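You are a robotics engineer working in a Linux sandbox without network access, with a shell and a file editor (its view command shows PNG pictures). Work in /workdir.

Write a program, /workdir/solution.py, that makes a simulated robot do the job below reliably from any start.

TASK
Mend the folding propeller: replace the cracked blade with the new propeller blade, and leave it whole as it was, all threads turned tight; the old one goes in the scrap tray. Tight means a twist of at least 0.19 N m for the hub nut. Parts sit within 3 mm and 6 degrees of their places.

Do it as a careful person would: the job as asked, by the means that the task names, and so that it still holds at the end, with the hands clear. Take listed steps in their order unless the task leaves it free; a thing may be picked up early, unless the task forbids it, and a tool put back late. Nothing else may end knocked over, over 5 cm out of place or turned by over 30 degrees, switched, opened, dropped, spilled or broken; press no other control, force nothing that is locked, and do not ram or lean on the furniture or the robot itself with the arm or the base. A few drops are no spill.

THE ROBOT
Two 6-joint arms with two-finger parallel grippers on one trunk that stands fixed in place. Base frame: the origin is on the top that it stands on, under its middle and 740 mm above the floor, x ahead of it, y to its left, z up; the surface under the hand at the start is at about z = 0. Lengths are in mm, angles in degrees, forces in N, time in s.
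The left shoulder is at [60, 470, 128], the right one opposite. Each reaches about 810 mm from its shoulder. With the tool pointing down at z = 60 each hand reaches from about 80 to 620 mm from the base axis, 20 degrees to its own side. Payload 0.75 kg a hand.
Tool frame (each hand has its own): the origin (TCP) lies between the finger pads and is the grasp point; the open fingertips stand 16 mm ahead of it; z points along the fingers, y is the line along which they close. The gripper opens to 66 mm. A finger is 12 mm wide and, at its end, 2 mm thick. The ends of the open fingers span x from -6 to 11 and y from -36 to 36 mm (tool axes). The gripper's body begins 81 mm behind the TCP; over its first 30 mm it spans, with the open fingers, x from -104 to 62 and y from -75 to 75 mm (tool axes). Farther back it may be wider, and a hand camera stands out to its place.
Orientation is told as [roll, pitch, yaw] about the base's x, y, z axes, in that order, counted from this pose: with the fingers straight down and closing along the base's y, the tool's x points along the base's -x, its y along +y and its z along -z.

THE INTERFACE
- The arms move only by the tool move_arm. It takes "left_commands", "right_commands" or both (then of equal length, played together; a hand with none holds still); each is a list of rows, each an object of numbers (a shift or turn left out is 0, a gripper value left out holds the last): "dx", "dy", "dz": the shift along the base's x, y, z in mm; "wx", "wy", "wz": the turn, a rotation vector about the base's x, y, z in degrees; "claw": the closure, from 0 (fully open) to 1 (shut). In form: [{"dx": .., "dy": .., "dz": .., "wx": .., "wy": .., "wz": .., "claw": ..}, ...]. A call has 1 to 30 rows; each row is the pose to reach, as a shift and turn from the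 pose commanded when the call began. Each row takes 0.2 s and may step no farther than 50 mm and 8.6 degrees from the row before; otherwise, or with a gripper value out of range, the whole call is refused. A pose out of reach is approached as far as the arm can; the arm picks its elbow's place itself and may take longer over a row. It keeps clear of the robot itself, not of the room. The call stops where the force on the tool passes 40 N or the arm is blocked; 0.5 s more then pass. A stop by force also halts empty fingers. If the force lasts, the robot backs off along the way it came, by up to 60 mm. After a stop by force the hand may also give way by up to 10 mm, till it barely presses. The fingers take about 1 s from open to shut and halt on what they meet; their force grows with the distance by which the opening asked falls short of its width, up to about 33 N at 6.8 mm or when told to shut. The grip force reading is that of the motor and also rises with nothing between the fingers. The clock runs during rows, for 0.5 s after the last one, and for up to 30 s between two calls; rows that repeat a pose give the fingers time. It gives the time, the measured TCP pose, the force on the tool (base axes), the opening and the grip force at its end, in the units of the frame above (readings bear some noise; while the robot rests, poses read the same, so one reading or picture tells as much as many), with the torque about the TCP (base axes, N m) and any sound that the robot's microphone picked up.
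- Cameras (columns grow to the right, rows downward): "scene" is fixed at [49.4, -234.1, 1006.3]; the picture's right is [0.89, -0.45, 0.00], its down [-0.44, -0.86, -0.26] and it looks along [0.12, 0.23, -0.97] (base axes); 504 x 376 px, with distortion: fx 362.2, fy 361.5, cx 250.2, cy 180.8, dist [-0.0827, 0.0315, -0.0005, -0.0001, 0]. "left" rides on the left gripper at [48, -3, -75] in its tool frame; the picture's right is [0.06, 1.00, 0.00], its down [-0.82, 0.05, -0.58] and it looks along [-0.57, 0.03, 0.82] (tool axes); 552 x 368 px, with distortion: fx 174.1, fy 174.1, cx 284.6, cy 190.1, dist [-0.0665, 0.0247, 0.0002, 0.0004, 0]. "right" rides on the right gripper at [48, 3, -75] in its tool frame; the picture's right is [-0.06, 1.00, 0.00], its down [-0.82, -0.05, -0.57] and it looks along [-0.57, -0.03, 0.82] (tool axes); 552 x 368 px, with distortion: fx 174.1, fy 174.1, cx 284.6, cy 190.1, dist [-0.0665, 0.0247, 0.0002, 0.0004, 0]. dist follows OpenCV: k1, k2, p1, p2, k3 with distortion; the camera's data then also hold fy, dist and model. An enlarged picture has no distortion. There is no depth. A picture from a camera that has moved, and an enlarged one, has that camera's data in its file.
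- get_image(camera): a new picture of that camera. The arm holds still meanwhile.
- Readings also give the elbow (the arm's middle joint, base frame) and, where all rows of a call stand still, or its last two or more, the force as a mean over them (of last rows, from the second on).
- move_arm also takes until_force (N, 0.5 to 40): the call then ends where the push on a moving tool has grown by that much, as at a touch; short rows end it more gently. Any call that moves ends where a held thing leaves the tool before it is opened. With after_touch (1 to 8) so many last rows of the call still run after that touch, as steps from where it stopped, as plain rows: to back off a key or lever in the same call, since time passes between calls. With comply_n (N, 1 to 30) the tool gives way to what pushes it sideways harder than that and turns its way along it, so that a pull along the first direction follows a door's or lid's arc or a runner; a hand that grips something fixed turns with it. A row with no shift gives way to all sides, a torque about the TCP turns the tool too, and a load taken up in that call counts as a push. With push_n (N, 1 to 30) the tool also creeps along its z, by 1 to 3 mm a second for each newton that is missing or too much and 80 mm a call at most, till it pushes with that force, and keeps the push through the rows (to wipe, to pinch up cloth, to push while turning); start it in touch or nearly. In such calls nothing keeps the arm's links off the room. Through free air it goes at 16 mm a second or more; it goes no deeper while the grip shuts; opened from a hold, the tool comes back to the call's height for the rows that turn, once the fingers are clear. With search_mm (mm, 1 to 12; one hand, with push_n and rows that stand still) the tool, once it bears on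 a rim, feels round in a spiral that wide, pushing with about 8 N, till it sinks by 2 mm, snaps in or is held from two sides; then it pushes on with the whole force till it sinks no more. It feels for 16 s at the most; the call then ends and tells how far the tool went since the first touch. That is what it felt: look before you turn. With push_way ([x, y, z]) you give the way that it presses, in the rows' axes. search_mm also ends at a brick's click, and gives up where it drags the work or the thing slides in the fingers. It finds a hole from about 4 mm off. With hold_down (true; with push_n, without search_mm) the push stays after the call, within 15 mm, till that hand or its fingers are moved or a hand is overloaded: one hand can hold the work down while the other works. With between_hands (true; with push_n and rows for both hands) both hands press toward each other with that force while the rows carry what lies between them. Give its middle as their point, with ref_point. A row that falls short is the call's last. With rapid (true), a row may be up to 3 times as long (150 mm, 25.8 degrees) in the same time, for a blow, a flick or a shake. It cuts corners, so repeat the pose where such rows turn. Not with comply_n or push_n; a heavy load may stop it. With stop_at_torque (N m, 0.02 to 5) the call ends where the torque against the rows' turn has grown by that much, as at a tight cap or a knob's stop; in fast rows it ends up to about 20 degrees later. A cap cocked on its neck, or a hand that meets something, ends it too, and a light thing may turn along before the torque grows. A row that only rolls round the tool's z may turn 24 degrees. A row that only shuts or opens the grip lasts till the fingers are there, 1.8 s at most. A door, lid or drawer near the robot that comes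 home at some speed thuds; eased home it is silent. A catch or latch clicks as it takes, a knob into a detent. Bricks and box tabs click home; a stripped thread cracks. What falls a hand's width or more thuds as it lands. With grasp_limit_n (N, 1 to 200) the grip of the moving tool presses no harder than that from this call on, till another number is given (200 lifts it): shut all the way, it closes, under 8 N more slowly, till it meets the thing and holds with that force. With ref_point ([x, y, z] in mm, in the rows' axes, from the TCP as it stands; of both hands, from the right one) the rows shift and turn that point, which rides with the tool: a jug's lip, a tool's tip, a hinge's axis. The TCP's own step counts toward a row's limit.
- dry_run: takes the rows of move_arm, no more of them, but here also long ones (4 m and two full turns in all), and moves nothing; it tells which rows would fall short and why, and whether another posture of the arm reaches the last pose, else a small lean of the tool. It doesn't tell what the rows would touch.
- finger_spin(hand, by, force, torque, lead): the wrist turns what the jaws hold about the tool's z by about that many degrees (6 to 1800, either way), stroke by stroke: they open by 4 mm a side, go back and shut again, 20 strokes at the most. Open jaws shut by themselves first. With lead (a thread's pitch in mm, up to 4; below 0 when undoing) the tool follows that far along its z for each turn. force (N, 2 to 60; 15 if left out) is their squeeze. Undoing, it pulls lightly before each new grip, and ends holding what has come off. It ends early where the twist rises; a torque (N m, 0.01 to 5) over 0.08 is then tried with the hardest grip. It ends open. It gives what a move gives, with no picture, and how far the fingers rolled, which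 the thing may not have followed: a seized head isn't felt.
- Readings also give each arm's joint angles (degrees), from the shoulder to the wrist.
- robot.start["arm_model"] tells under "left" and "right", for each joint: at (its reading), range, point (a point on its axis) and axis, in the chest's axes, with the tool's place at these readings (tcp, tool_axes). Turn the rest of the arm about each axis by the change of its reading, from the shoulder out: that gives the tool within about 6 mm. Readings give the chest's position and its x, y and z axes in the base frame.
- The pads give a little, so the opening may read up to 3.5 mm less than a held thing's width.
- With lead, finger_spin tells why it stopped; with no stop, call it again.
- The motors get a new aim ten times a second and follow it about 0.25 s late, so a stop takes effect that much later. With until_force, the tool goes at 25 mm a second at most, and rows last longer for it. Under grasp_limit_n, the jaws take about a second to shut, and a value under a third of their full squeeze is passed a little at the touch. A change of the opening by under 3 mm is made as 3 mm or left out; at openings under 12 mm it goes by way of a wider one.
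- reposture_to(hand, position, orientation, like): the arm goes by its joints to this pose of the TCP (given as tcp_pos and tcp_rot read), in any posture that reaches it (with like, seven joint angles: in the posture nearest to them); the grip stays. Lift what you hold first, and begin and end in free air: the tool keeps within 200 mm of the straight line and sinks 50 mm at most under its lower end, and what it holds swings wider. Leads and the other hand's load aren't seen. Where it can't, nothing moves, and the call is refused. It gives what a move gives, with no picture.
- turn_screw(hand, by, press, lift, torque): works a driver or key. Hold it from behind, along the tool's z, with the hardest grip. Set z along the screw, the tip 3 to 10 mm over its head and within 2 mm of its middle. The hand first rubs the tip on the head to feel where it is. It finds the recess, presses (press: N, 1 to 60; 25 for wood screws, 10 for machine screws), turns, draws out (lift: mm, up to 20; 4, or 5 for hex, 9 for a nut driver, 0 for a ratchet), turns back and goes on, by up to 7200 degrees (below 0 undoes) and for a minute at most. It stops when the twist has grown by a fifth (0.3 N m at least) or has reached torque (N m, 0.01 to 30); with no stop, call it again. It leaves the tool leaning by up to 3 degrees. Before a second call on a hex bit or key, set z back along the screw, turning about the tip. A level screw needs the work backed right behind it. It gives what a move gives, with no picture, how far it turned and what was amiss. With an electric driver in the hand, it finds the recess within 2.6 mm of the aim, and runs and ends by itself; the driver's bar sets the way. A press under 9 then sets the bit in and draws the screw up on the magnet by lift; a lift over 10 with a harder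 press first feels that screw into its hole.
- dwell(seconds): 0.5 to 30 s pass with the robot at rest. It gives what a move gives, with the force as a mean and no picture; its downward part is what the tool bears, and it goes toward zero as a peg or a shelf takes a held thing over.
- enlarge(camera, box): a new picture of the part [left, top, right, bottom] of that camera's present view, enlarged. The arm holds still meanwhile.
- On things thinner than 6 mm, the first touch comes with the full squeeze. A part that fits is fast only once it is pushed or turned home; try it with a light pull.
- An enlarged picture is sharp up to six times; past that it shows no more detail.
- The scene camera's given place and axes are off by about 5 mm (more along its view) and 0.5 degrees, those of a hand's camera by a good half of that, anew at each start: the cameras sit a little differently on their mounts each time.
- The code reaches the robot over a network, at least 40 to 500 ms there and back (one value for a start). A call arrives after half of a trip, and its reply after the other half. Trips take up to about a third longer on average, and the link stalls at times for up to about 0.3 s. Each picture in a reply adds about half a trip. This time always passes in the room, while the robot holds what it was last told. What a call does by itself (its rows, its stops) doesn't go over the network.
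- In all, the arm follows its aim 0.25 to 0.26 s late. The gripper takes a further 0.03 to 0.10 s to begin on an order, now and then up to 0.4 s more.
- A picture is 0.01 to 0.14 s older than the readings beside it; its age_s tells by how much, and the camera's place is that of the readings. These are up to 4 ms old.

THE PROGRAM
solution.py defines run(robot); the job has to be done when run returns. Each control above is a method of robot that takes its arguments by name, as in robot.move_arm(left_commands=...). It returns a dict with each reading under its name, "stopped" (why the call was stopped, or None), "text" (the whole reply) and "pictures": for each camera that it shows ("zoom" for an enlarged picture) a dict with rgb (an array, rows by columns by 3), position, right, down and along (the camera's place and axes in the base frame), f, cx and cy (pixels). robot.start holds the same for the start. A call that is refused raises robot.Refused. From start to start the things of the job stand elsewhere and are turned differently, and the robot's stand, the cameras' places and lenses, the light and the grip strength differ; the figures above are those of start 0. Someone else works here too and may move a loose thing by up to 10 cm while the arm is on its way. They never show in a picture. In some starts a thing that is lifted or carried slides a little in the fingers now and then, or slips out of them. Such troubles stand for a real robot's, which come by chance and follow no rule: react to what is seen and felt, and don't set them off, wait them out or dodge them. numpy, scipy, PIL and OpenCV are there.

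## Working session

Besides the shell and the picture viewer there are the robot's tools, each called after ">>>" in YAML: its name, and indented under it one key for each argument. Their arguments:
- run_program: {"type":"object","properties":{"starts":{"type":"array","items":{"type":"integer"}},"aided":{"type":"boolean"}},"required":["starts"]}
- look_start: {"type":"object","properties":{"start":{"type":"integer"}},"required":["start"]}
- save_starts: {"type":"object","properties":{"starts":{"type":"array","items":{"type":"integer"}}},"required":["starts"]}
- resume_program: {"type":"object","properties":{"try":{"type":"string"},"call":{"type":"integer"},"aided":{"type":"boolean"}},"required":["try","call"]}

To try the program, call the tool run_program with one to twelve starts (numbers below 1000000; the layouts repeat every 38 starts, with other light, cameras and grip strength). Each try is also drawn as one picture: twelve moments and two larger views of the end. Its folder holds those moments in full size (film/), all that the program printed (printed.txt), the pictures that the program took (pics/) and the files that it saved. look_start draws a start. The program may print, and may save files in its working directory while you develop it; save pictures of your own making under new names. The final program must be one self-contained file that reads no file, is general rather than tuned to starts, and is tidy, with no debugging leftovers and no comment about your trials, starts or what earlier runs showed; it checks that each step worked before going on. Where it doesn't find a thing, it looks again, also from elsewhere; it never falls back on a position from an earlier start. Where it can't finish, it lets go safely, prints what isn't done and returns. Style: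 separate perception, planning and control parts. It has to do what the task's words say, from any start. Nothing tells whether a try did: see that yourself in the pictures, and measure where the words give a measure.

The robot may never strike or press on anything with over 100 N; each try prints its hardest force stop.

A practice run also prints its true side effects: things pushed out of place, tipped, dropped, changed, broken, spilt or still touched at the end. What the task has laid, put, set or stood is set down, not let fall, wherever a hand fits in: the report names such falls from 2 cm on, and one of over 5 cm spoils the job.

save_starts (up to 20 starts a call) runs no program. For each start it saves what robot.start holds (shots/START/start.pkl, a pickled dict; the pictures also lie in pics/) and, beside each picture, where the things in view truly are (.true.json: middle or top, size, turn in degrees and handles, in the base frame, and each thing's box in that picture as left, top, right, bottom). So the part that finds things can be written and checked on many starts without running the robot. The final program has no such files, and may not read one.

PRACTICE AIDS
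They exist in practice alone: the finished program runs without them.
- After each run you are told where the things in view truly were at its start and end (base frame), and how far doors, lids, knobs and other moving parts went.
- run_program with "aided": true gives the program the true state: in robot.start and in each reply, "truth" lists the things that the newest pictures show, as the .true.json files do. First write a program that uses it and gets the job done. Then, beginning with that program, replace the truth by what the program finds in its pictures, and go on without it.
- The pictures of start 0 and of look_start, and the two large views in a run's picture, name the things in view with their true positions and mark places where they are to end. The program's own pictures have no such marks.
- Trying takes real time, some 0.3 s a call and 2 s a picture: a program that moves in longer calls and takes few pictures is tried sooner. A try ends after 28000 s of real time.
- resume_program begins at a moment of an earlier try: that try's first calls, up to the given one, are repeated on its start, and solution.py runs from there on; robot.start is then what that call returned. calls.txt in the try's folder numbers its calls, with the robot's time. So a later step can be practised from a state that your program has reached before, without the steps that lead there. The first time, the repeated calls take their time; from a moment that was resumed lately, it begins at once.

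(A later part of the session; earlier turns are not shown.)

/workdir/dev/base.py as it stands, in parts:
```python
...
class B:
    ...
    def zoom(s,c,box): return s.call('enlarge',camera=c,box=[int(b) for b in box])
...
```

>>> run_program:
  starts: [2024,2025,2026,2027,2028,2029,2030]

```text
start 2024: the program ran to its end; ended at 756 s after 479 calls; force stops 0; side effects: none; picture: runs/069_start2024/film.png
truly, at the start (base frame, mm): propeller blade middle [193.0, 237.0, 28.0], turned -7.0 degrees; propeller blade middle [215.0, 53.0, 49.0], turned 90.0 degrees; clamp bar middle [215.0, -50.0, 57.0], turned -90.0 degrees; spinner middle [215.0, -50.0, 85.0], turned -90.0 degrees; cracked blade middle [215.0, -153.0, 49.0], turned -90.0 degrees; scrap tray top [301.0, -392.0, 4.0], turned -79.0 degrees; leaflet middle [433.0, -45.0, 133.0], turned -94.0 degrees; scrap tray middle [301.0, -392.0, 14.0], turned -79.0 degrees; blade rest middle [191.0, 237.0, 12.0], turned -97.0 degrees; field case middle [570.0, -480.0, 38.0], turned -90.0 degrees; parts bin middle [550.0, 290.0, 30.0], turned -90.0 degrees
truly, at the end (base frame, mm): propeller blade middle [215.0, -153.0, 49.0], turned -90.0 degrees; propeller blade middle [215.0, 53.0, 49.0], turned 90.0 degrees; clamp bar middle [216.0, -50.0, 57.0], turned -90.0 degrees; spinner middle [215.0, -50.0, 85.0], turned -90.0 degrees; cracked blade middle [300.0, -390.0, 8.0], turned -169.0 degrees; scrap tray top [301.0, -392.0, 4.0], turned -79.0 degrees; scrap tray middle [301.0, -392.0, 14.0], turned -79.0 degrees; field case middle [570.0, -480.0, 38.0], turned -90.0 degrees; parts bin middle [550.0, 460.0, 30.0], turned -90.0 degrees; parts bin middle [550.0, 290.0,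 30.0], turned -90.0 degrees; blade rest middle [191.0, 237.0, 12.0], turned -97.0 degrees
The propeller is mended.

start 2025: the program ran to its end; ended at 773 s after 461 calls; force stops 0; side effects: none; picture: runs/069_start2025/film.png
truly, at the start (base frame, mm): propeller blade middle [132.0, 295.0, 28.0], turned -5.0 degrees; propeller blade middle [165.0, 103.0, 49.0], turned 90.0 degrees; clamp bar middle [165.0, 0.0, 57.0], turned -90.0 degrees; spinner middle [165.0, 0.0, 85.0], turned -90.0 degrees; cracked blade middle [165.0, -103.0, 49.0], turned -90.0 degrees; scrap tray top [189.0, -308.0, 4.0], turned -94.0 degrees; leaflet middle [438.0, -3.0, 133.0], turned -102.0 degrees; scrap tray middle [189.0, -308.0, 14.0], turned -94.0 degrees; blade rest middle [131.0, 295.0, 12.0], turned -95.0 degrees; parts bin middle [500.0, 340.0, 30.0], turned -90.0 degrees; field case middle [520.0, -430.0, 38.0], turned -90.0 degrees
truly, at the end (base frame, mm): propeller blade middle [165.0, -103.0, 49.0], turned -90.0 degrees; propeller blade middle [165.0, 102.0, 49.0], turned 90.0 degrees; clamp bar middle [165.0, 0.0, 57.0], turned 90.0 degrees; spinner middle [165.0, 0.0, 85.0], turned -89.0 degrees; cracked blade middle [187.0, -311.0, 8.0], turned 176.0 degrees; scrap tray top [189.0, -308.0, 4.0], turned -94.0 degrees; field case middle [520.0, -430.0, 38.0], turned -90.0 degrees; parts bin middle [500.0, 510.0, 30.0], turned -90.0 degrees; scrap tray middle [189.0, -308.0, 14.0], turned -94.0 degrees; parts bin middle [500.0, 340.0, 30.0], turned -90.0 degrees; blade rest middle [131.0, 295.0, 12.0], turned -95.0 degrees
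Could not take the clamp bar off: the left arm did not get there: stopped in row 5 (left hand): the held thing left the tool; the commanded pose is now the measured one.
The propeller is mended.

start 2026: the program ran to its end; ended at 814 s after 475 calls; force stops 0; side effects: none; picture: runs/069_start2026/film.png
truly, at the start (base frame, mm): propeller blade middle [305.0, 370.0, 28.0], turned -11.0 degrees; propeller blade middle [215.0, 153.0, 49.0], turned 90.0 degrees; clamp bar middle [215.0, 50.0, 57.0], turned -90.0 degrees; spinner middle [215.0, 50.0, 85.0], turned -90.0 degrees; cracked blade middle [215.0, -53.0, 49.0], turned -90.0 degrees; scrap tray top [178.0, -285.0, 4.0], turned -94.0 degrees; leaflet middle [468.0, 54.0, 133.0], turned -82.0 degrees; blade rest middle [303.0, 370.0, 12.0], turned -101.0 degrees; parts bin middle [550.0, 390.0, 30.0], turned -90.0 degrees; scrap tray middle [178.0, -285.0, 14.0], turned -94.0 degrees; parts bin middle [550.0, 560.0, 30.0], turned -90.0 degrees; field case middle [570.0, -380.0, 38.0], turned -90.0 degrees
truly, at the end (base frame, mm): propeller blade middle [215.0, -53.0, 49.0], turned -90.0 degrees; propeller blade middle [215.0, 153.0, 49.0], turned 90.0 degrees; clamp bar middle [215.0, 50.0, 57.0], turned -90.0 degrees; spinner middle [215.0, 50.0, 85.0], turned -90.0 degrees; cracked blade middle [175.0, -279.0, 8.0], turned 176.0 degrees; scrap tray top [178.0, -285.0, 4.0], turned -94.0 degrees; blade rest middle [303.0, 370.0, 12.0], turned -101.0 degrees; parts bin middle [550.0, 390.0, 30.0], turned -90.0 degrees; parts bin middle [550.0, 560.0, 30.0], turned -90.0 degrees; field case middle [570.0, -380.0, 38.0], turned -90.0 degrees; scrap tray middle [178.0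, -285.0, 14.0], turned -94.0 degrees
The propeller is mended.

start 2027: the program ran to its end; ended at 623 s after 453 calls; force stops 0; side effects: none; picture: runs/069_start2027/film.png
truly, at the start (base frame, mm): propeller blade middle [254.0, 292.0, 28.0], turned -9.0 degrees; propeller blade middle [165.0, 103.0, 49.0], turned 90.0 degrees; clamp bar middle [165.0, 0.0, 57.0], turned -90.0 degrees; spinner middle [165.0, 0.0, 85.0], turned -90.0 degrees; cracked blade middle [165.0, -103.0, 49.0], turned -90.0 degrees; scrap tray top [174.0, -297.0, 4.0], turned -128.0 degrees; leaflet middle [521.0, 35.0, 133.0], turned -92.0 degrees; scrap tray middle [174.0, -297.0, 14.0], turned -128.0 degrees; blade rest middle [252.0, 293.0, 12.0], turned -99.0 degrees; parts bin middle [500.0, 340.0, 30.0], turned -90.0 degrees; copper link middle [-70.0, -200.0, 8.0], turned -90.0 degrees
truly, at the end (base frame, mm): propeller blade middle [165.0, -102.0, 49.0], turned -90.0 degrees; propeller blade middle [165.0, 103.0, 49.0], turned 90.0 degrees; clamp bar middle [165.0, 0.0, 57.0], turned -90.0 degrees; spinner middle [165.0, 0.0, 85.0], turned -89.0 degrees; cracked blade middle [175.0, -294.0, 8.0], turned 142.0 degrees; scrap tray top [174.0, -297.0, 4.0], turned -128.0 degrees; field case middle [520.0, -430.0, 38.0], turned -90.0 degrees; parts bin middle [500.0, 510.0, 30.0], turned -90.0 degrees; blade rest middle [252.0, 293.0, 12.0], turned -99.0 degrees; parts bin middle [500.0, 340.0, 30.0], turned -90.0 degrees; scrap tray middle [174.0, -297.0, 14.0], turned -128.0 degrees
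The propeller is mended.

start 2028: the program ran to its end; ended at 598 s after 453 calls; force stops 0; side effects: none; picture: runs/069_start2028/film.png
truly, at the start (base frame, mm): propeller blade middle [152.0, 262.0, 28.0], turned -22.0 degrees; propeller blade middle [165.0, 103.0, 49.0], turned 90.0 degrees; clamp bar middle [165.0, 0.0, 57.0], turned -90.0 degrees; spinner middle [165.0, 0.0, 85.0], turned -90.0 degrees; cracked blade middle [165.0, -103.0, 49.0], turned -90.0 degrees; scrap tray top [132.0, -268.0, 4.0], turned -86.0 degrees; leaflet middle [409.0, 14.0, 133.0], turned -92.0 degrees; blade rest middle [151.0, 263.0, 12.0], turned -112.0 degrees; scrap tray middle [132.0, -268.0, 14.0], turned -86.0 degrees; parts bin middle [500.0, 340.0, 30.0], turned -90.0 degrees
truly, at the end (base frame, mm): propeller blade middle [165.0, -103.0, 49.0], turned -90.0 degrees; propeller blade middle [165.0, 103.0, 49.0], turned 90.0 degrees; clamp bar middle [165.0, 0.0, 57.0], turned -90.0 degrees; spinner middle [165.0, 0.0, 85.0], turned -90.0 degrees; cracked blade middle [130.0, -267.0, 8.0], turned -176.0 degrees; scrap tray top [133.0, -268.0, 4.0], turned -86.0 degrees; field case middle [520.0, -430.0, 38.0], turned -90.0 degrees; parts bin middle [500.0, 510.0, 30.0], turned -90.0 degrees; parts bin middle [500.0, 340.0, 30.0], turned -90.0 degrees; blade rest middle [151.0, 263.0, 12.0], turned -112.0 degrees; scrap tray middle [133.0, -268.0, 14.0], turned -86.0 degrees
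The propeller is mended.

start 2029: the program ran to its end; ended at 607 s after 445 calls; force stops 0; side effects: none; picture: runs/069_start2029/film.png
truly, at the start (base frame, mm): propeller blade middle [193.0, 238.0, 28.0], turned 4.0 degrees; propeller blade middle [215.0, 103.0, 49.0], turned 90.0 degrees; clamp bar middle [215.0, 0.0, 57.0], turned -90.0 degrees; spinner middle [215.0, 0.0, 85.0], turned -90.0 degrees; cracked blade middle [215.0, -103.0, 49.0], turned -90.0 degrees; scrap tray top [262.0, -284.0, 4.0], turned -104.0 degrees; scrap tray middle [262.0, -284.0, 14.0], turned -104.0 degrees; leaflet middle [573.0, 5.0, 133.0], turned -98.0 degrees; blade rest middle [192.0, 238.0, 12.0], turned -86.0 degrees; parts bin middle [550.0, 340.0, 30.0], turned -90.0 degrees; copper link middle [-20.0, -200.0, 8.0], turned -90.0 degrees; field case middle [570.0, -430.0, 38.0], turned -90.0 degrees
truly, at the end (base frame, mm): propeller blade middle [215.0, -103.0, 49.0], turned -90.0 degrees; propeller blade middle [215.0, 103.0, 49.0], turned 90.0 degrees; clamp bar middle [216.0, 0.0, 57.0], turned -90.0 degrees; spinner middle [215.0, 0.0, 85.0], turned -90.0 degrees; cracked blade middle [268.0, -277.0, 8.0], turned -14.0 degrees; scrap tray top [262.0, -284.0, 4.0], turned -104.0 degrees; scrap tray middle [262.0, -284.0, 14.0], turned -104.0 degrees; parts bin middle [550.0, 510.0, 30.0], turned -90.0 degrees; field case middle [570.0, -430.0, 38.0], turned -90.0 degrees; parts bin middle [550.0, 340.0, 30.0], turned -90.0 degrees; blade rest middle [192.0, 238.0, 12.0], turned -86.0 degrees
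The propeller is mended.

start 2030: the program ran to its end; ended at 630 s after 479 calls; force stops 0; side effects: none; picture: runs/069_start2030/film.png
truly, at the start (base frame, mm): propeller blade middle [241.0, 269.0, 28.0], turned 22.0 degrees; propeller blade middle [215.0, 103.0, 49.0], turned 90.0 degrees; clamp bar middle [215.0, 0.0, 57.0], turned -90.0 degrees; spinner middle [215.0, 0.0, 85.0], turned -90.0 degrees; cracked blade middle [215.0, -103.0, 49.0], turned -90.0 degrees; scrap tray top [171.0, -297.0, 4.0], turned -118.0 degrees; blade rest middle [239.0, 268.0, 12.0], turned -68.0 degrees; leaflet middle [547.0, 22.0, 133.0], turned -86.0 degrees; scrap tray middle [171.0, -297.0, 14.0], turned -118.0 degrees; parts bin middle [550.0, 340.0, 30.0], turned -90.0 degrees; copper link middle [-20.0, -200.0, 8.0], turned -90.0 degrees
truly, at the end (base frame, mm): propeller blade middle [215.0, -103.0, 49.0], turned -90.0 degrees; propeller blade middle [215.0, 103.0, 49.0], turned 90.0 degrees; clamp bar middle [215.0, 0.0, 57.0], turned -90.0 degrees; spinner middle [215.0, 0.0, 85.0], turned -91.0 degrees; cracked blade middle [171.0, -294.0, 8.0], turned 152.0 degrees; scrap tray top [171.0, -297.0, 4.0], turned -118.0 degrees; parts bin middle [550.0, 510.0, 30.0], turned -90.0 degrees; field case middle [570.0, -430.0, 38.0], turned -90.0 degrees; blade rest middle [239.0, 268.0, 12.0], turned -68.0 degrees; scrap tray middle [171.0, -297.0, 14.0], turned -118.0 degrees; parts bin middle [550.0, 340.0, 30.0], turned -90.0 degrees
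Could not fit the clamp bar: the left arm did not get there: stopped in row 11 (left hand): the held thing left the tool; the commanded pose is now the measured one.
The propeller is mended.
```

>>> run_program:
  starts: [2031,2032,2033,2034,2035,2036,2037]

```text
start 2031: the program ran to its end; ended at 796 s after 514 calls; force stops 0; side effects: none; picture: runs/070_start2031/film.png
truly, at the start (base frame, mm): propeller blade middle [242.0, 364.0, 28.0], turned 37.0 degrees; propeller blade middle [215.0, 153.0, 49.0], turned 90.0 degrees; clamp bar middle [215.0, 50.0, 57.0], turned -90.0 degrees; spinner middle [215.0, 50.0, 85.0], turned -90.0 degrees; cracked blade middle [215.0, -53.0, 49.0], turned -90.0 degrees; scrap tray top [203.0, -288.0, 4.0], turned -123.0 degrees; leaflet middle [560.0, 15.0, 133.0], turned -97.0 degrees; blade rest middle [241.0, 363.0, 12.0], turned -53.0 degrees; scrap tray middle [203.0, -288.0, 14.0], turned -123.0 degrees; parts bin middle [550.0, 390.0, 30.0], turned -90.0 degrees; field case middle [570.0, -380.0, 38.0], turned -90.0 degrees; copper link middle [-20.0, -150.0, 8.0], turned -90.0 degrees; parts bin middle [550.0, 560.0, 30.0], turned -90.0 degrees
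truly, at the end (base frame, mm): propeller blade middle [215.0, -53.0, 49.0], turned -90.0 degrees; propeller blade middle [215.0, 153.0, 49.0], turned 90.0 degrees; clamp bar middle [215.0, 50.0, 57.0], turned -91.0 degrees; spinner middle [215.0, 50.0, 85.0], turned -74.0 degrees; cracked blade middle [204.0, -286.0, 8.0], turned -33.0 degrees; scrap tray top [203.0, -287.0, 4.0], turned -123.0 degrees; blade rest middle [241.0, 363.0, 12.0], turned -53.0 degrees; scrap tray middle [203.0, -287.0, 14.0], turned -123.0 degrees; field case middle [570.0, -380.0, 38.0], turned -90.0 degrees; parts bin middle [550.0, 390.0, 30.0], turned -90.0 degrees; parts bin middle [550.0, 560.0, 30.0], turned -90.0 degrees
Could not start the hub nut: the hub nut is not where it was.
The propeller is mended.

start 2032: the program ran to its end; ended at 565 s after 439 calls; force stops 0; side effects: none; picture: runs/070_start2032/film.png
truly, at the start (base frame, mm): propeller blade middle [308.0, 436.0, 28.0], turned 13.0 degrees; propeller blade middle [215.0, 203.0, 49.0], turned 90.0 degrees; clamp bar middle [215.0, 100.0, 57.0], turned -90.0 degrees; spinner middle [215.0, 100.0, 85.0], turned -90.0 degrees; cracked blade middle [215.0, -3.0, 49.0], turned -90.0 degrees; scrap tray top [213.0, -131.0, 4.0], turned -114.0 degrees; field case middle [570.0, -330.0, 38.0], turned -90.0 degrees; blade rest middle [306.0, 435.0, 12.0], turned -77.0 degrees; parts bin middle [550.0, 440.0, 30.0], turned -90.0 degrees; parts bin middle [550.0, 610.0, 30.0], turned -90.0 degrees; scrap tray middle [213.0, -131.0, 14.0], turned -114.0 degrees; leaflet middle [476.0, 96.0, 133.0], turned -83.0 degrees
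truly, at the end (base frame, mm): propeller blade middle [215.0, -3.0, 49.0], turned -90.0 degrees; propeller blade middle [215.0, 203.0, 49.0], turned 90.0 degrees; clamp bar middle [215.0, 100.0, 57.0], turned -91.0 degrees; spinner middle [215.0, 100.0, 85.0], turned -90.0 degrees; cracked blade middle [212.0, -127.0, 8.0], turned -24.0 degrees; scrap tray top [213.0, -131.0, 4.0], turned -114.0 degrees; blade rest middle [306.0, 435.0, 12.0], turned -77.0 degrees; parts bin middle [550.0, 440.0, 30.0], turned -90.0 degrees; parts bin middle [550.0, 610.0, 30.0], turned -90.0 degrees; field case middle [570.0, -330.0, 38.0], turned -90.0 degrees; leaflet middle [476.0, 96.0, 133.0], turned -83.0 degrees; scrap tray middle [213.0, -131.0, 14.0], turned -114.0 degrees
The propeller is mended.

start 2033: the program ran to its end; ended at 752 s after 511 calls; force stops 0; side effects: none; picture: runs/070_start2033/film.png
truly, at the start (base frame, mm): propeller blade middle [257.0, 375.0, 28.0], turned 1.0 degrees; propeller blade middle [165.0, 203.0, 49.0], turned 90.0 degrees; clamp bar middle [165.0, 100.0, 57.0], turned -90.0 degrees; spinner middle [165.0, 100.0, 85.0], turned -90.0 degrees; cracked blade middle [165.0, -3.0, 49.0], turned -90.0 degrees; scrap tray top [196.0, -237.0, 4.0], turned -81.0 degrees; field case middle [520.0, -330.0, 38.0], turned -90.0 degrees; blade rest middle [255.0, 375.0, 12.0], turned -89.0 degrees; scrap tray middle [196.0, -237.0, 14.0], turned -81.0 degrees; parts bin middle [500.0, 440.0, 30.0], turned -90.0 degrees; leaflet middle [506.0, 84.0, 133.0], turned -87.0 degrees
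truly, at the end (base frame, mm): propeller blade middle [165.0, -3.0, 49.0], turned -90.0 degrees; propeller blade middle [165.0, 203.0, 49.0], turned 90.0 degrees; clamp bar middle [166.0, 100.0, 57.0], turned -90.0 degrees; spinner middle [165.0, 100.0, 85.0], turned -90.0 degrees; cracked blade middle [200.0, -241.0, 8.0], turned -174.0 degrees; scrap tray top [198.0, -242.0, 4.0], turned -83.0 degrees; blade rest middle [255.0, 375.0, 12.0], turned -89.0 degrees; parts bin middle [500.0, 440.0, 30.0], turned -90.0 degrees; field case middle [520.0, -330.0, 38.0], turned -90.0 degrees; parts bin middle [500.0, 610.0, 30.0], turned -90.0 degrees; scrap tray middle [198.0, -242.0, 14.0], turned -83.0 degrees
The propeller is mended.

start 2034: the program ran to its end; ended at 617 s after 452 calls; force stops 0; side effects: none; picture: runs/070_start2034/film.png
truly, at the start (base frame, mm): propeller blade middle [187.0, 342.0, 28.0], turned 17.0 degrees; propeller blade middle [215.0, 153.0, 49.0], turned 90.0 degrees; clamp bar middle [215.0, 50.0, 57.0], turned -90.0 degrees; spinner middle [215.0, 50.0, 85.0], turned -90.0 degrees; cracked blade middle [215.0, -53.0, 49.0], turned -90.0 degrees; scrap tray top [219.0, -286.0, 4.0], turned -105.0 degrees; leaflet middle [468.0, 44.0, 133.0], turned -104.0 degrees; blade rest middle [185.0, 342.0, 12.0], turned -73.0 degrees; scrap tray middle [219.0, -286.0, 14.0], turned -105.0 degrees; parts bin middle [550.0, 390.0, 30.0], turned -90.0 degrees
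truly, at the end (base frame, mm): propeller blade middle [215.0, -53.0, 49.0], turned -90.0 degrees; propeller blade middle [215.0, 153.0, 49.0], turned 90.0 degrees; clamp bar middle [215.0, 50.0, 57.0], turned -90.0 degrees; spinner middle [215.0, 50.0, 85.0], turned -91.0 degrees; cracked blade middle [220.0, -283.0, 8.0], turned -15.0 degrees; scrap tray top [220.0, -286.0, 4.0], turned -105.0 degrees; blade rest middle [185.0, 342.0, 12.0], turned -73.0 degrees; scrap tray middle [220.0, -286.0, 14.0], turned -105.0 degrees; parts bin middle [550.0, 390.0, 30.0], turned -90.0 degrees; parts bin middle [550.0, 560.0, 30.0], turned -90.0 degrees; field case middle [570.0, -380.0, 38.0], turned -90.0 degrees
The propeller is mended.

start 2035: the program ran to its end; ended at 582 s after 458 calls; force stops 0; side effects: none; picture: runs/070_start2035/film.png
truly, at the start (base frame, mm): propeller blade middle [201.0, 331.0, 28.0], turned 24.0 degrees; propeller blade middle [165.0, 103.0, 49.0], turned 90.0 degrees; clamp bar middle [165.0, 0.0, 57.0], turned -90.0 degrees; spinner middle [165.0, 0.0, 85.0], turned -90.0 degrees; cracked blade middle [165.0, -103.0, 49.0], turned -90.0 degrees; scrap tray top [169.0, -260.0, 4.0], turned -78.0 degrees; leaflet middle [434.0, 3.0, 133.0], turned -82.0 degrees; blade rest middle [199.0, 331.0, 12.0], turned -66.0 degrees; scrap tray middle [169.0, -260.0, 14.0], turned -78.0 degrees; parts bin middle [500.0, 340.0, 30.0], turned -90.0 degrees; field case middle [520.0, -430.0, 38.0], turned -90.0 degrees
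truly, at the end (base frame, mm): propeller blade middle [165.0, -103.0, 49.0], turned -90.0 degrees; propeller blade middle [165.0, 103.0, 49.0], turned 90.0 degrees; clamp bar middle [165.0, 0.0, 57.0], turned -90.0 degrees; spinner middle [165.0, 0.0, 85.0], turned -90.0 degrees; cracked blade middle [171.0, -255.0, 8.0], turned -169.0 degrees; scrap tray top [169.0, -260.0, 4.0], turned -78.0 degrees; field case middle [520.0, -430.0, 38.0], turned -90.0 degrees; parts bin middle [500.0, 510.0, 30.0], turned -90.0 degrees; blade rest middle [199.0, 331.0, 12.0], turned -66.0 degrees; parts bin middle [500.0, 340.0, 30.0], turned -90.0 degrees; scrap tray middle [169.0, -260.0, 14.0], turned -78.0 degrees
The propeller is mended.

start 2036: the program ran to its end; ended at 606 s after 469 calls; force stops 0; side effects: none; picture: runs/070_start2036/film.png
truly, at the start (base frame, mm): propeller blade middle [167.0, 231.0, 28.0], turned -15.0 degrees; propeller blade middle [215.0, 53.0, 49.0], turned 90.0 degrees; clamp bar middle [215.0, -50.0, 57.0], turned -90.0 degrees; spinner middle [215.0, -50.0, 85.0], turned -90.0 degrees; cracked blade middle [215.0, -153.0, 49.0], turned -90.0 degrees; scrap tray top [295.0, -371.0, 4.0], turned -61.0 degrees; scrap tray middle [295.0, -371.0, 14.0], turned -61.0 degrees; leaflet middle [574.0, -17.0, 133.0], turned -101.0 degrees; blade rest middle [165.0, 232.0, 12.0], turned -105.0 degrees; field case middle [570.0, -480.0, 38.0], turned -90.0 degrees; parts bin middle [550.0, 290.0, 30.0], turned -90.0 degrees; copper link middle [-20.0, -250.0, 8.0], turned -90.0 degrees
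truly, at the end (base frame, mm): propeller blade middle [215.0, -153.0, 49.0], turned -90.0 degrees; propeller blade middle [215.0, 53.0, 49.0], turned 90.0 degrees; clamp bar middle [216.0, -50.0, 57.0], turned -90.0 degrees; hub nut middle [215.0, -50.0, 69.0], turned -168.0 degrees; spinner middle [215.0, -50.0, 85.0], turned -90.0 degrees; cracked blade middle [295.0, -369.0, 8.0], turned -151.0 degrees; scrap tray top [295.0, -371.0, 4.0], turned -61.0 degrees; scrap tray middle [295.0, -371.0, 14.0], turned -61.0 degrees; field case middle [570.0, -480.0, 38.0], turned -90.0 degrees; parts bin middle [550.0, 460.0, 30.0], turned -90.0 degrees; parts bin middle [550.0, 290.0, 30.0], turned -90.0 degrees; blade rest middle [165.0, 232.0, 12.0], turned -105.0 degrees
The propeller is mended.

start 2037: the program ran to its end; ended at 666 s after 467 calls; force stops 0; side effects: none; picture: runs/070_start2037/film.png
truly, at the start (base frame, mm): propeller blade middle [210.0, 275.0, 28.0], turned 34.0 degrees; propeller blade middle [165.0, 103.0, 49.0], turned 90.0 degrees; clamp bar middle [165.0, 0.0, 57.0], turned -90.0 degrees; spinner middle [165.0, 0.0, 85.0], turned -90.0 degrees; cracked blade middle [165.0, -103.0, 49.0], turned -90.0 degrees; scrap tray top [151.0, -243.0, 4.0], turned -64.0 degrees; blade rest middle [208.0, 274.0, 12.0], turned -56.0 degrees; leaflet middle [517.0, 24.0, 133.0], turned -82.0 degrees; scrap tray middle [151.0, -243.0, 14.0], turned -64.0 degrees; parts bin middle [500.0, 340.0, 30.0], turned -90.0 degrees
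truly, at the end (base frame, mm): propeller blade middle [165.0, -103.0, 49.0], turned -90.0 degrees; propeller blade middle [165.0, 103.0, 49.0], turned 90.0 degrees; clamp bar middle [165.0, 0.0, 57.0], turned -90.0 degrees; spinner middle [165.0, 0.0, 85.0], turned -90.0 degrees; cracked blade middle [148.0, -238.0, 8.0], turned -153.0 degrees; scrap tray top [151.0, -243.0, 4.0], turned -64.0 degrees; field case middle [520.0, -430.0, 38.0], turned -90.0 degrees; parts bin middle [500.0, 340.0, 30.0], turned -90.0 degrees; blade rest middle [208.0, 274.0, 12.0], turned -56.0 degrees; scrap tray middle [151.0, -243.0, 14.0], turned -64.0 degrees
The propeller is mended.
```

```bash
cd /workdir; ls runs/069_start2025 runs/069_start2025/pics | tr '\n' ' ' | cut -c1-2500; echo; grep -n -i -E 'stopp|left the' runs/069_start2025/calls.txt | head; cat runs/069_start2025/printed.txt; cat dev/flip.py | head -30
```

```text
runs/069_start2025: calls.txt film film.png pics printed.txt solution.py  runs/069_start2025/pics: 000_left.json 000_left.png 000_right.json 000_right.png 000_scene.json 000_scene.png 010_left.json 010_left.png 011_right.json 011_right.png 012_scene.json 012_scene.png 013_scene.json 013_scene.png 016_right.json 016_right.png 017_zoom.json 017_zoom.png 019_right.json 019_right.png 020_zoom.json 020_zoom.png 021_zoom.json 021_zoom.png 027_left.json 027_left.png 028_zoom.json 028_zoom.png 030_left.json 030_left.png 031_zoom.json 031_zoom.png 032_zoom.json 032_zoom.png 036_left.json 036_left.png 039_left.json 039_left.png 040_zoom.json 040_zoom.png 050_left.json 050_left.png 051_zoom.json 051_zoom.png 054_left.json 054_left.png 055_zoom.json 055_zoom.png 071_left.json 071_left.png 072_zoom.json 072_zoom.png 075_left.json 075_left.png 076_zoom.json 076_zoom.png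 080_left.json 080_left.png 081_zoom.json 081_zoom.png 085_left.json 085_left.png 086_zoom.json 086_zoom.png 090_left.json 090_left.png 091_zoom.json 091_zoom.png 095_left.json 095_left.png 096_zoom.json 096_zoom.png 100_left.json 100_left.png 101_zoom.json 101_zoom.png 105_left.json 105_left.png 106_zoom.json 106_zoom.png 110_left.json 110_left.png 111_zoom.json 111_zoom.png 115_left.json 115_left.png 116_zoom.json 116_zoom.png 120_left.json 120_left.png 121_zoom.json 121_zoom.png 125_left.json 125_left.png 126_zoom.json 126_zoom.png 129_left.json 129_left.png 130_zoom.json 130_zoom.png 147_left.json 147_left.png 149_left.json 149_left.png 150_zoom.json 150_zoom.png 159_left.json 159_left.png 160_zoom.json 160_zoom.png 169_left.json 169_left.png 180_left.json 180_left.png 184_left.json 184_left.png 187_left.json 187_left.png 188_zoom.json 188_zoom.png 195_left.json 195_left.png 196_zoom.json 196_zoom.png 198_left.json 198_left.png 199_zoom.json 199_zoom.png 214_scene.json 214_scene.png 217_right.json 217_right.png 219_right.json 219_right.png 220_zoom.json 220_zoom.png 229_right.json 229_right.png 230_zoom.json 230_zoom.png 232_right.json 232_right.png 234_right.json 234_right.png 235_zoom.json 235_zoom.png 247_right.json 247_right.png 249_scene.json 249_scene.png 252_left.json 252_left.png 255_left.json 255_left.png 259_left.json 259_left.png 260_zoom.json 260_zoom.png 266_left.json 266_left.png 267_zoom.json 267_zoom.png 269_left.json 269_left.png 270_zoom.json 270_zoom.png 272_left.json 272_left.png 273_zoom.json 273_zoom.png 276_left.json 276_left.png 277_zoom.json 277_zoom.png 285_left.json 285_left

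Could not take the clamp bar off: the left arm did not get there: stopped in row 5 (left hand): the held thing left the tool; the commanded pose is now the measured one.
The propeller is mended.
# dev hook: turns the upright new blade over first
_F=[True]
Part.inverted=property(lambda s: s.shape is INVERTED_BLADE or (s.name=='new blade' and _F[0]))
_turn=Hand.turn_over
def turn_over(s):
    try: _turn(s)
    finally: _F[0]=False
Hand.turn_over=turn_over
```

View /workdir/runs/069_start2025/film.png

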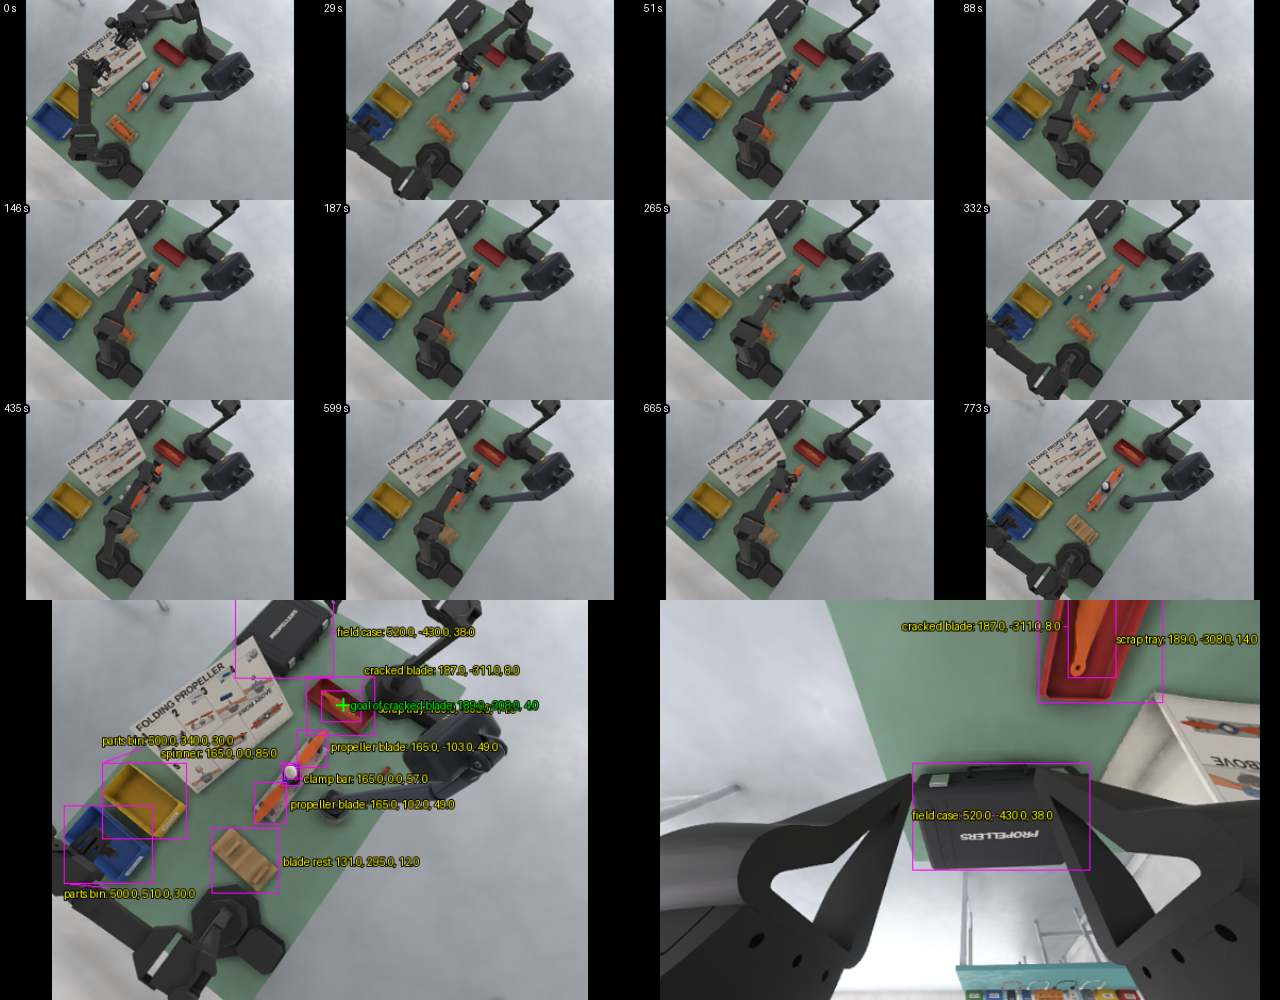

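```bash
cd /workdir; ls runs/069_start2025/pics | grep zoom.png | awk -F_ '$1>285{printf $1" "}'; python3 - <<'E'
import cv2,numpy as np,glob,os
d='runs/069_start2025/pics/'
zs=sorted(int(os.path.basename(f)[:3]) for f in glob.glob(d+'*zoom.png'))
def blue(n):
    im=cv2.imread(d+f'{n:03d}_zoom.png').astype(int); return ((im[...,0]-im[...,2])>40).mean()
late=[n for n in zs if n>290 and blue(n)>0.05]
print(late)
pick=[150,160,188,late[0],late[5],late[6]]
ims=[]
for n in pick:
    im=cv2.resize(cv2.imread(d+f'{n:03d}_zoom.png'),(480,320)); cv2.putText(im,str(n),(5,20),0,0.7,(0,255,255),2); ims.append(im)
cv2.imwrite('/tmp/m.png',np.vstack([np.hstack(ims[:3]),np.hstack(ims[3:])]))
E
```

```text
286 289 295 301 308 316 319 322 327 330 337 344 351 354 358 363 366 372 376 379 384 389 393 398 402 406 411 415 433 451 459 467 470 473 476 486 494 497 500 508 [308, 316, 319, 322, 327, 330, 337, 354, 358, 363, 366, 372, 376, 379, 384, 389, 393, 398, 402, 406, 411, 415, 433, 451, 473, 476, 486, 494, 497, 500, 508]
```

View /tmp/m.png

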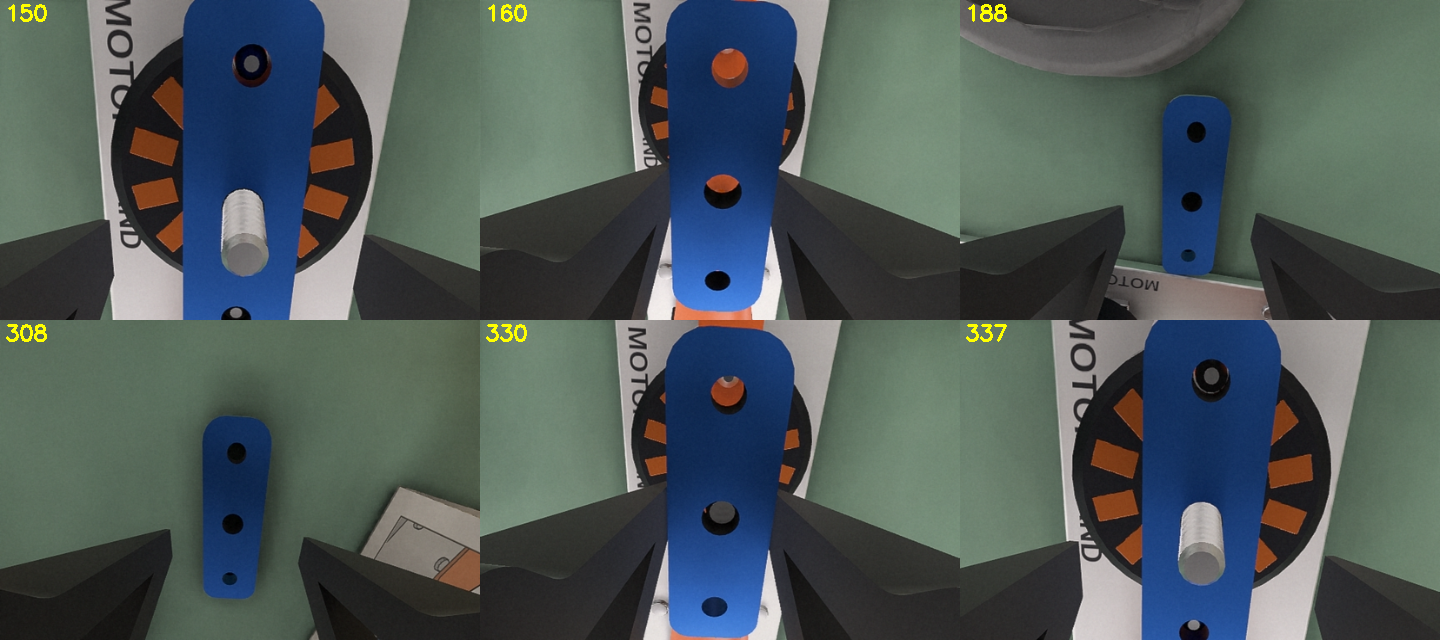

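```bash
cd /workdir; md5sum solution.py old/final_b.py runs/067_start2000/solution.py runs/070_start2037/solution.py; cat runs/06[789]_*/printed.txt runs/070_*/printed.txt | cut -c1-110 | sort | uniq -c
```

```text
44bc5440e7191260b1d62bdb521269f5  solution.py
44bc5440e7191260b1d62bdb521269f5  old/final_b.py
44bc5440e7191260b1d62bdb521269f5  runs/067_start2000/solution.py
44bc5440e7191260b1d62bdb521269f5  runs/070_start2037/solution.py
      1 Could not fit the clamp bar: the left arm did not get there: stopped in row 11 (left hand): the held thing lef
      1 Could not press the spinner on: the spinner is not where it was.
      1 Could not start the hub nut: the hub nut is not where it was.
      1 Could not take the clamp bar off: the left arm did not get there: stopped in row 15 (left hand): the held thin
      1 Could not take the clamp bar off: the left arm did not get there: stopped in row 5 (left hand): the held thing
     38 The propeller is mended.
```

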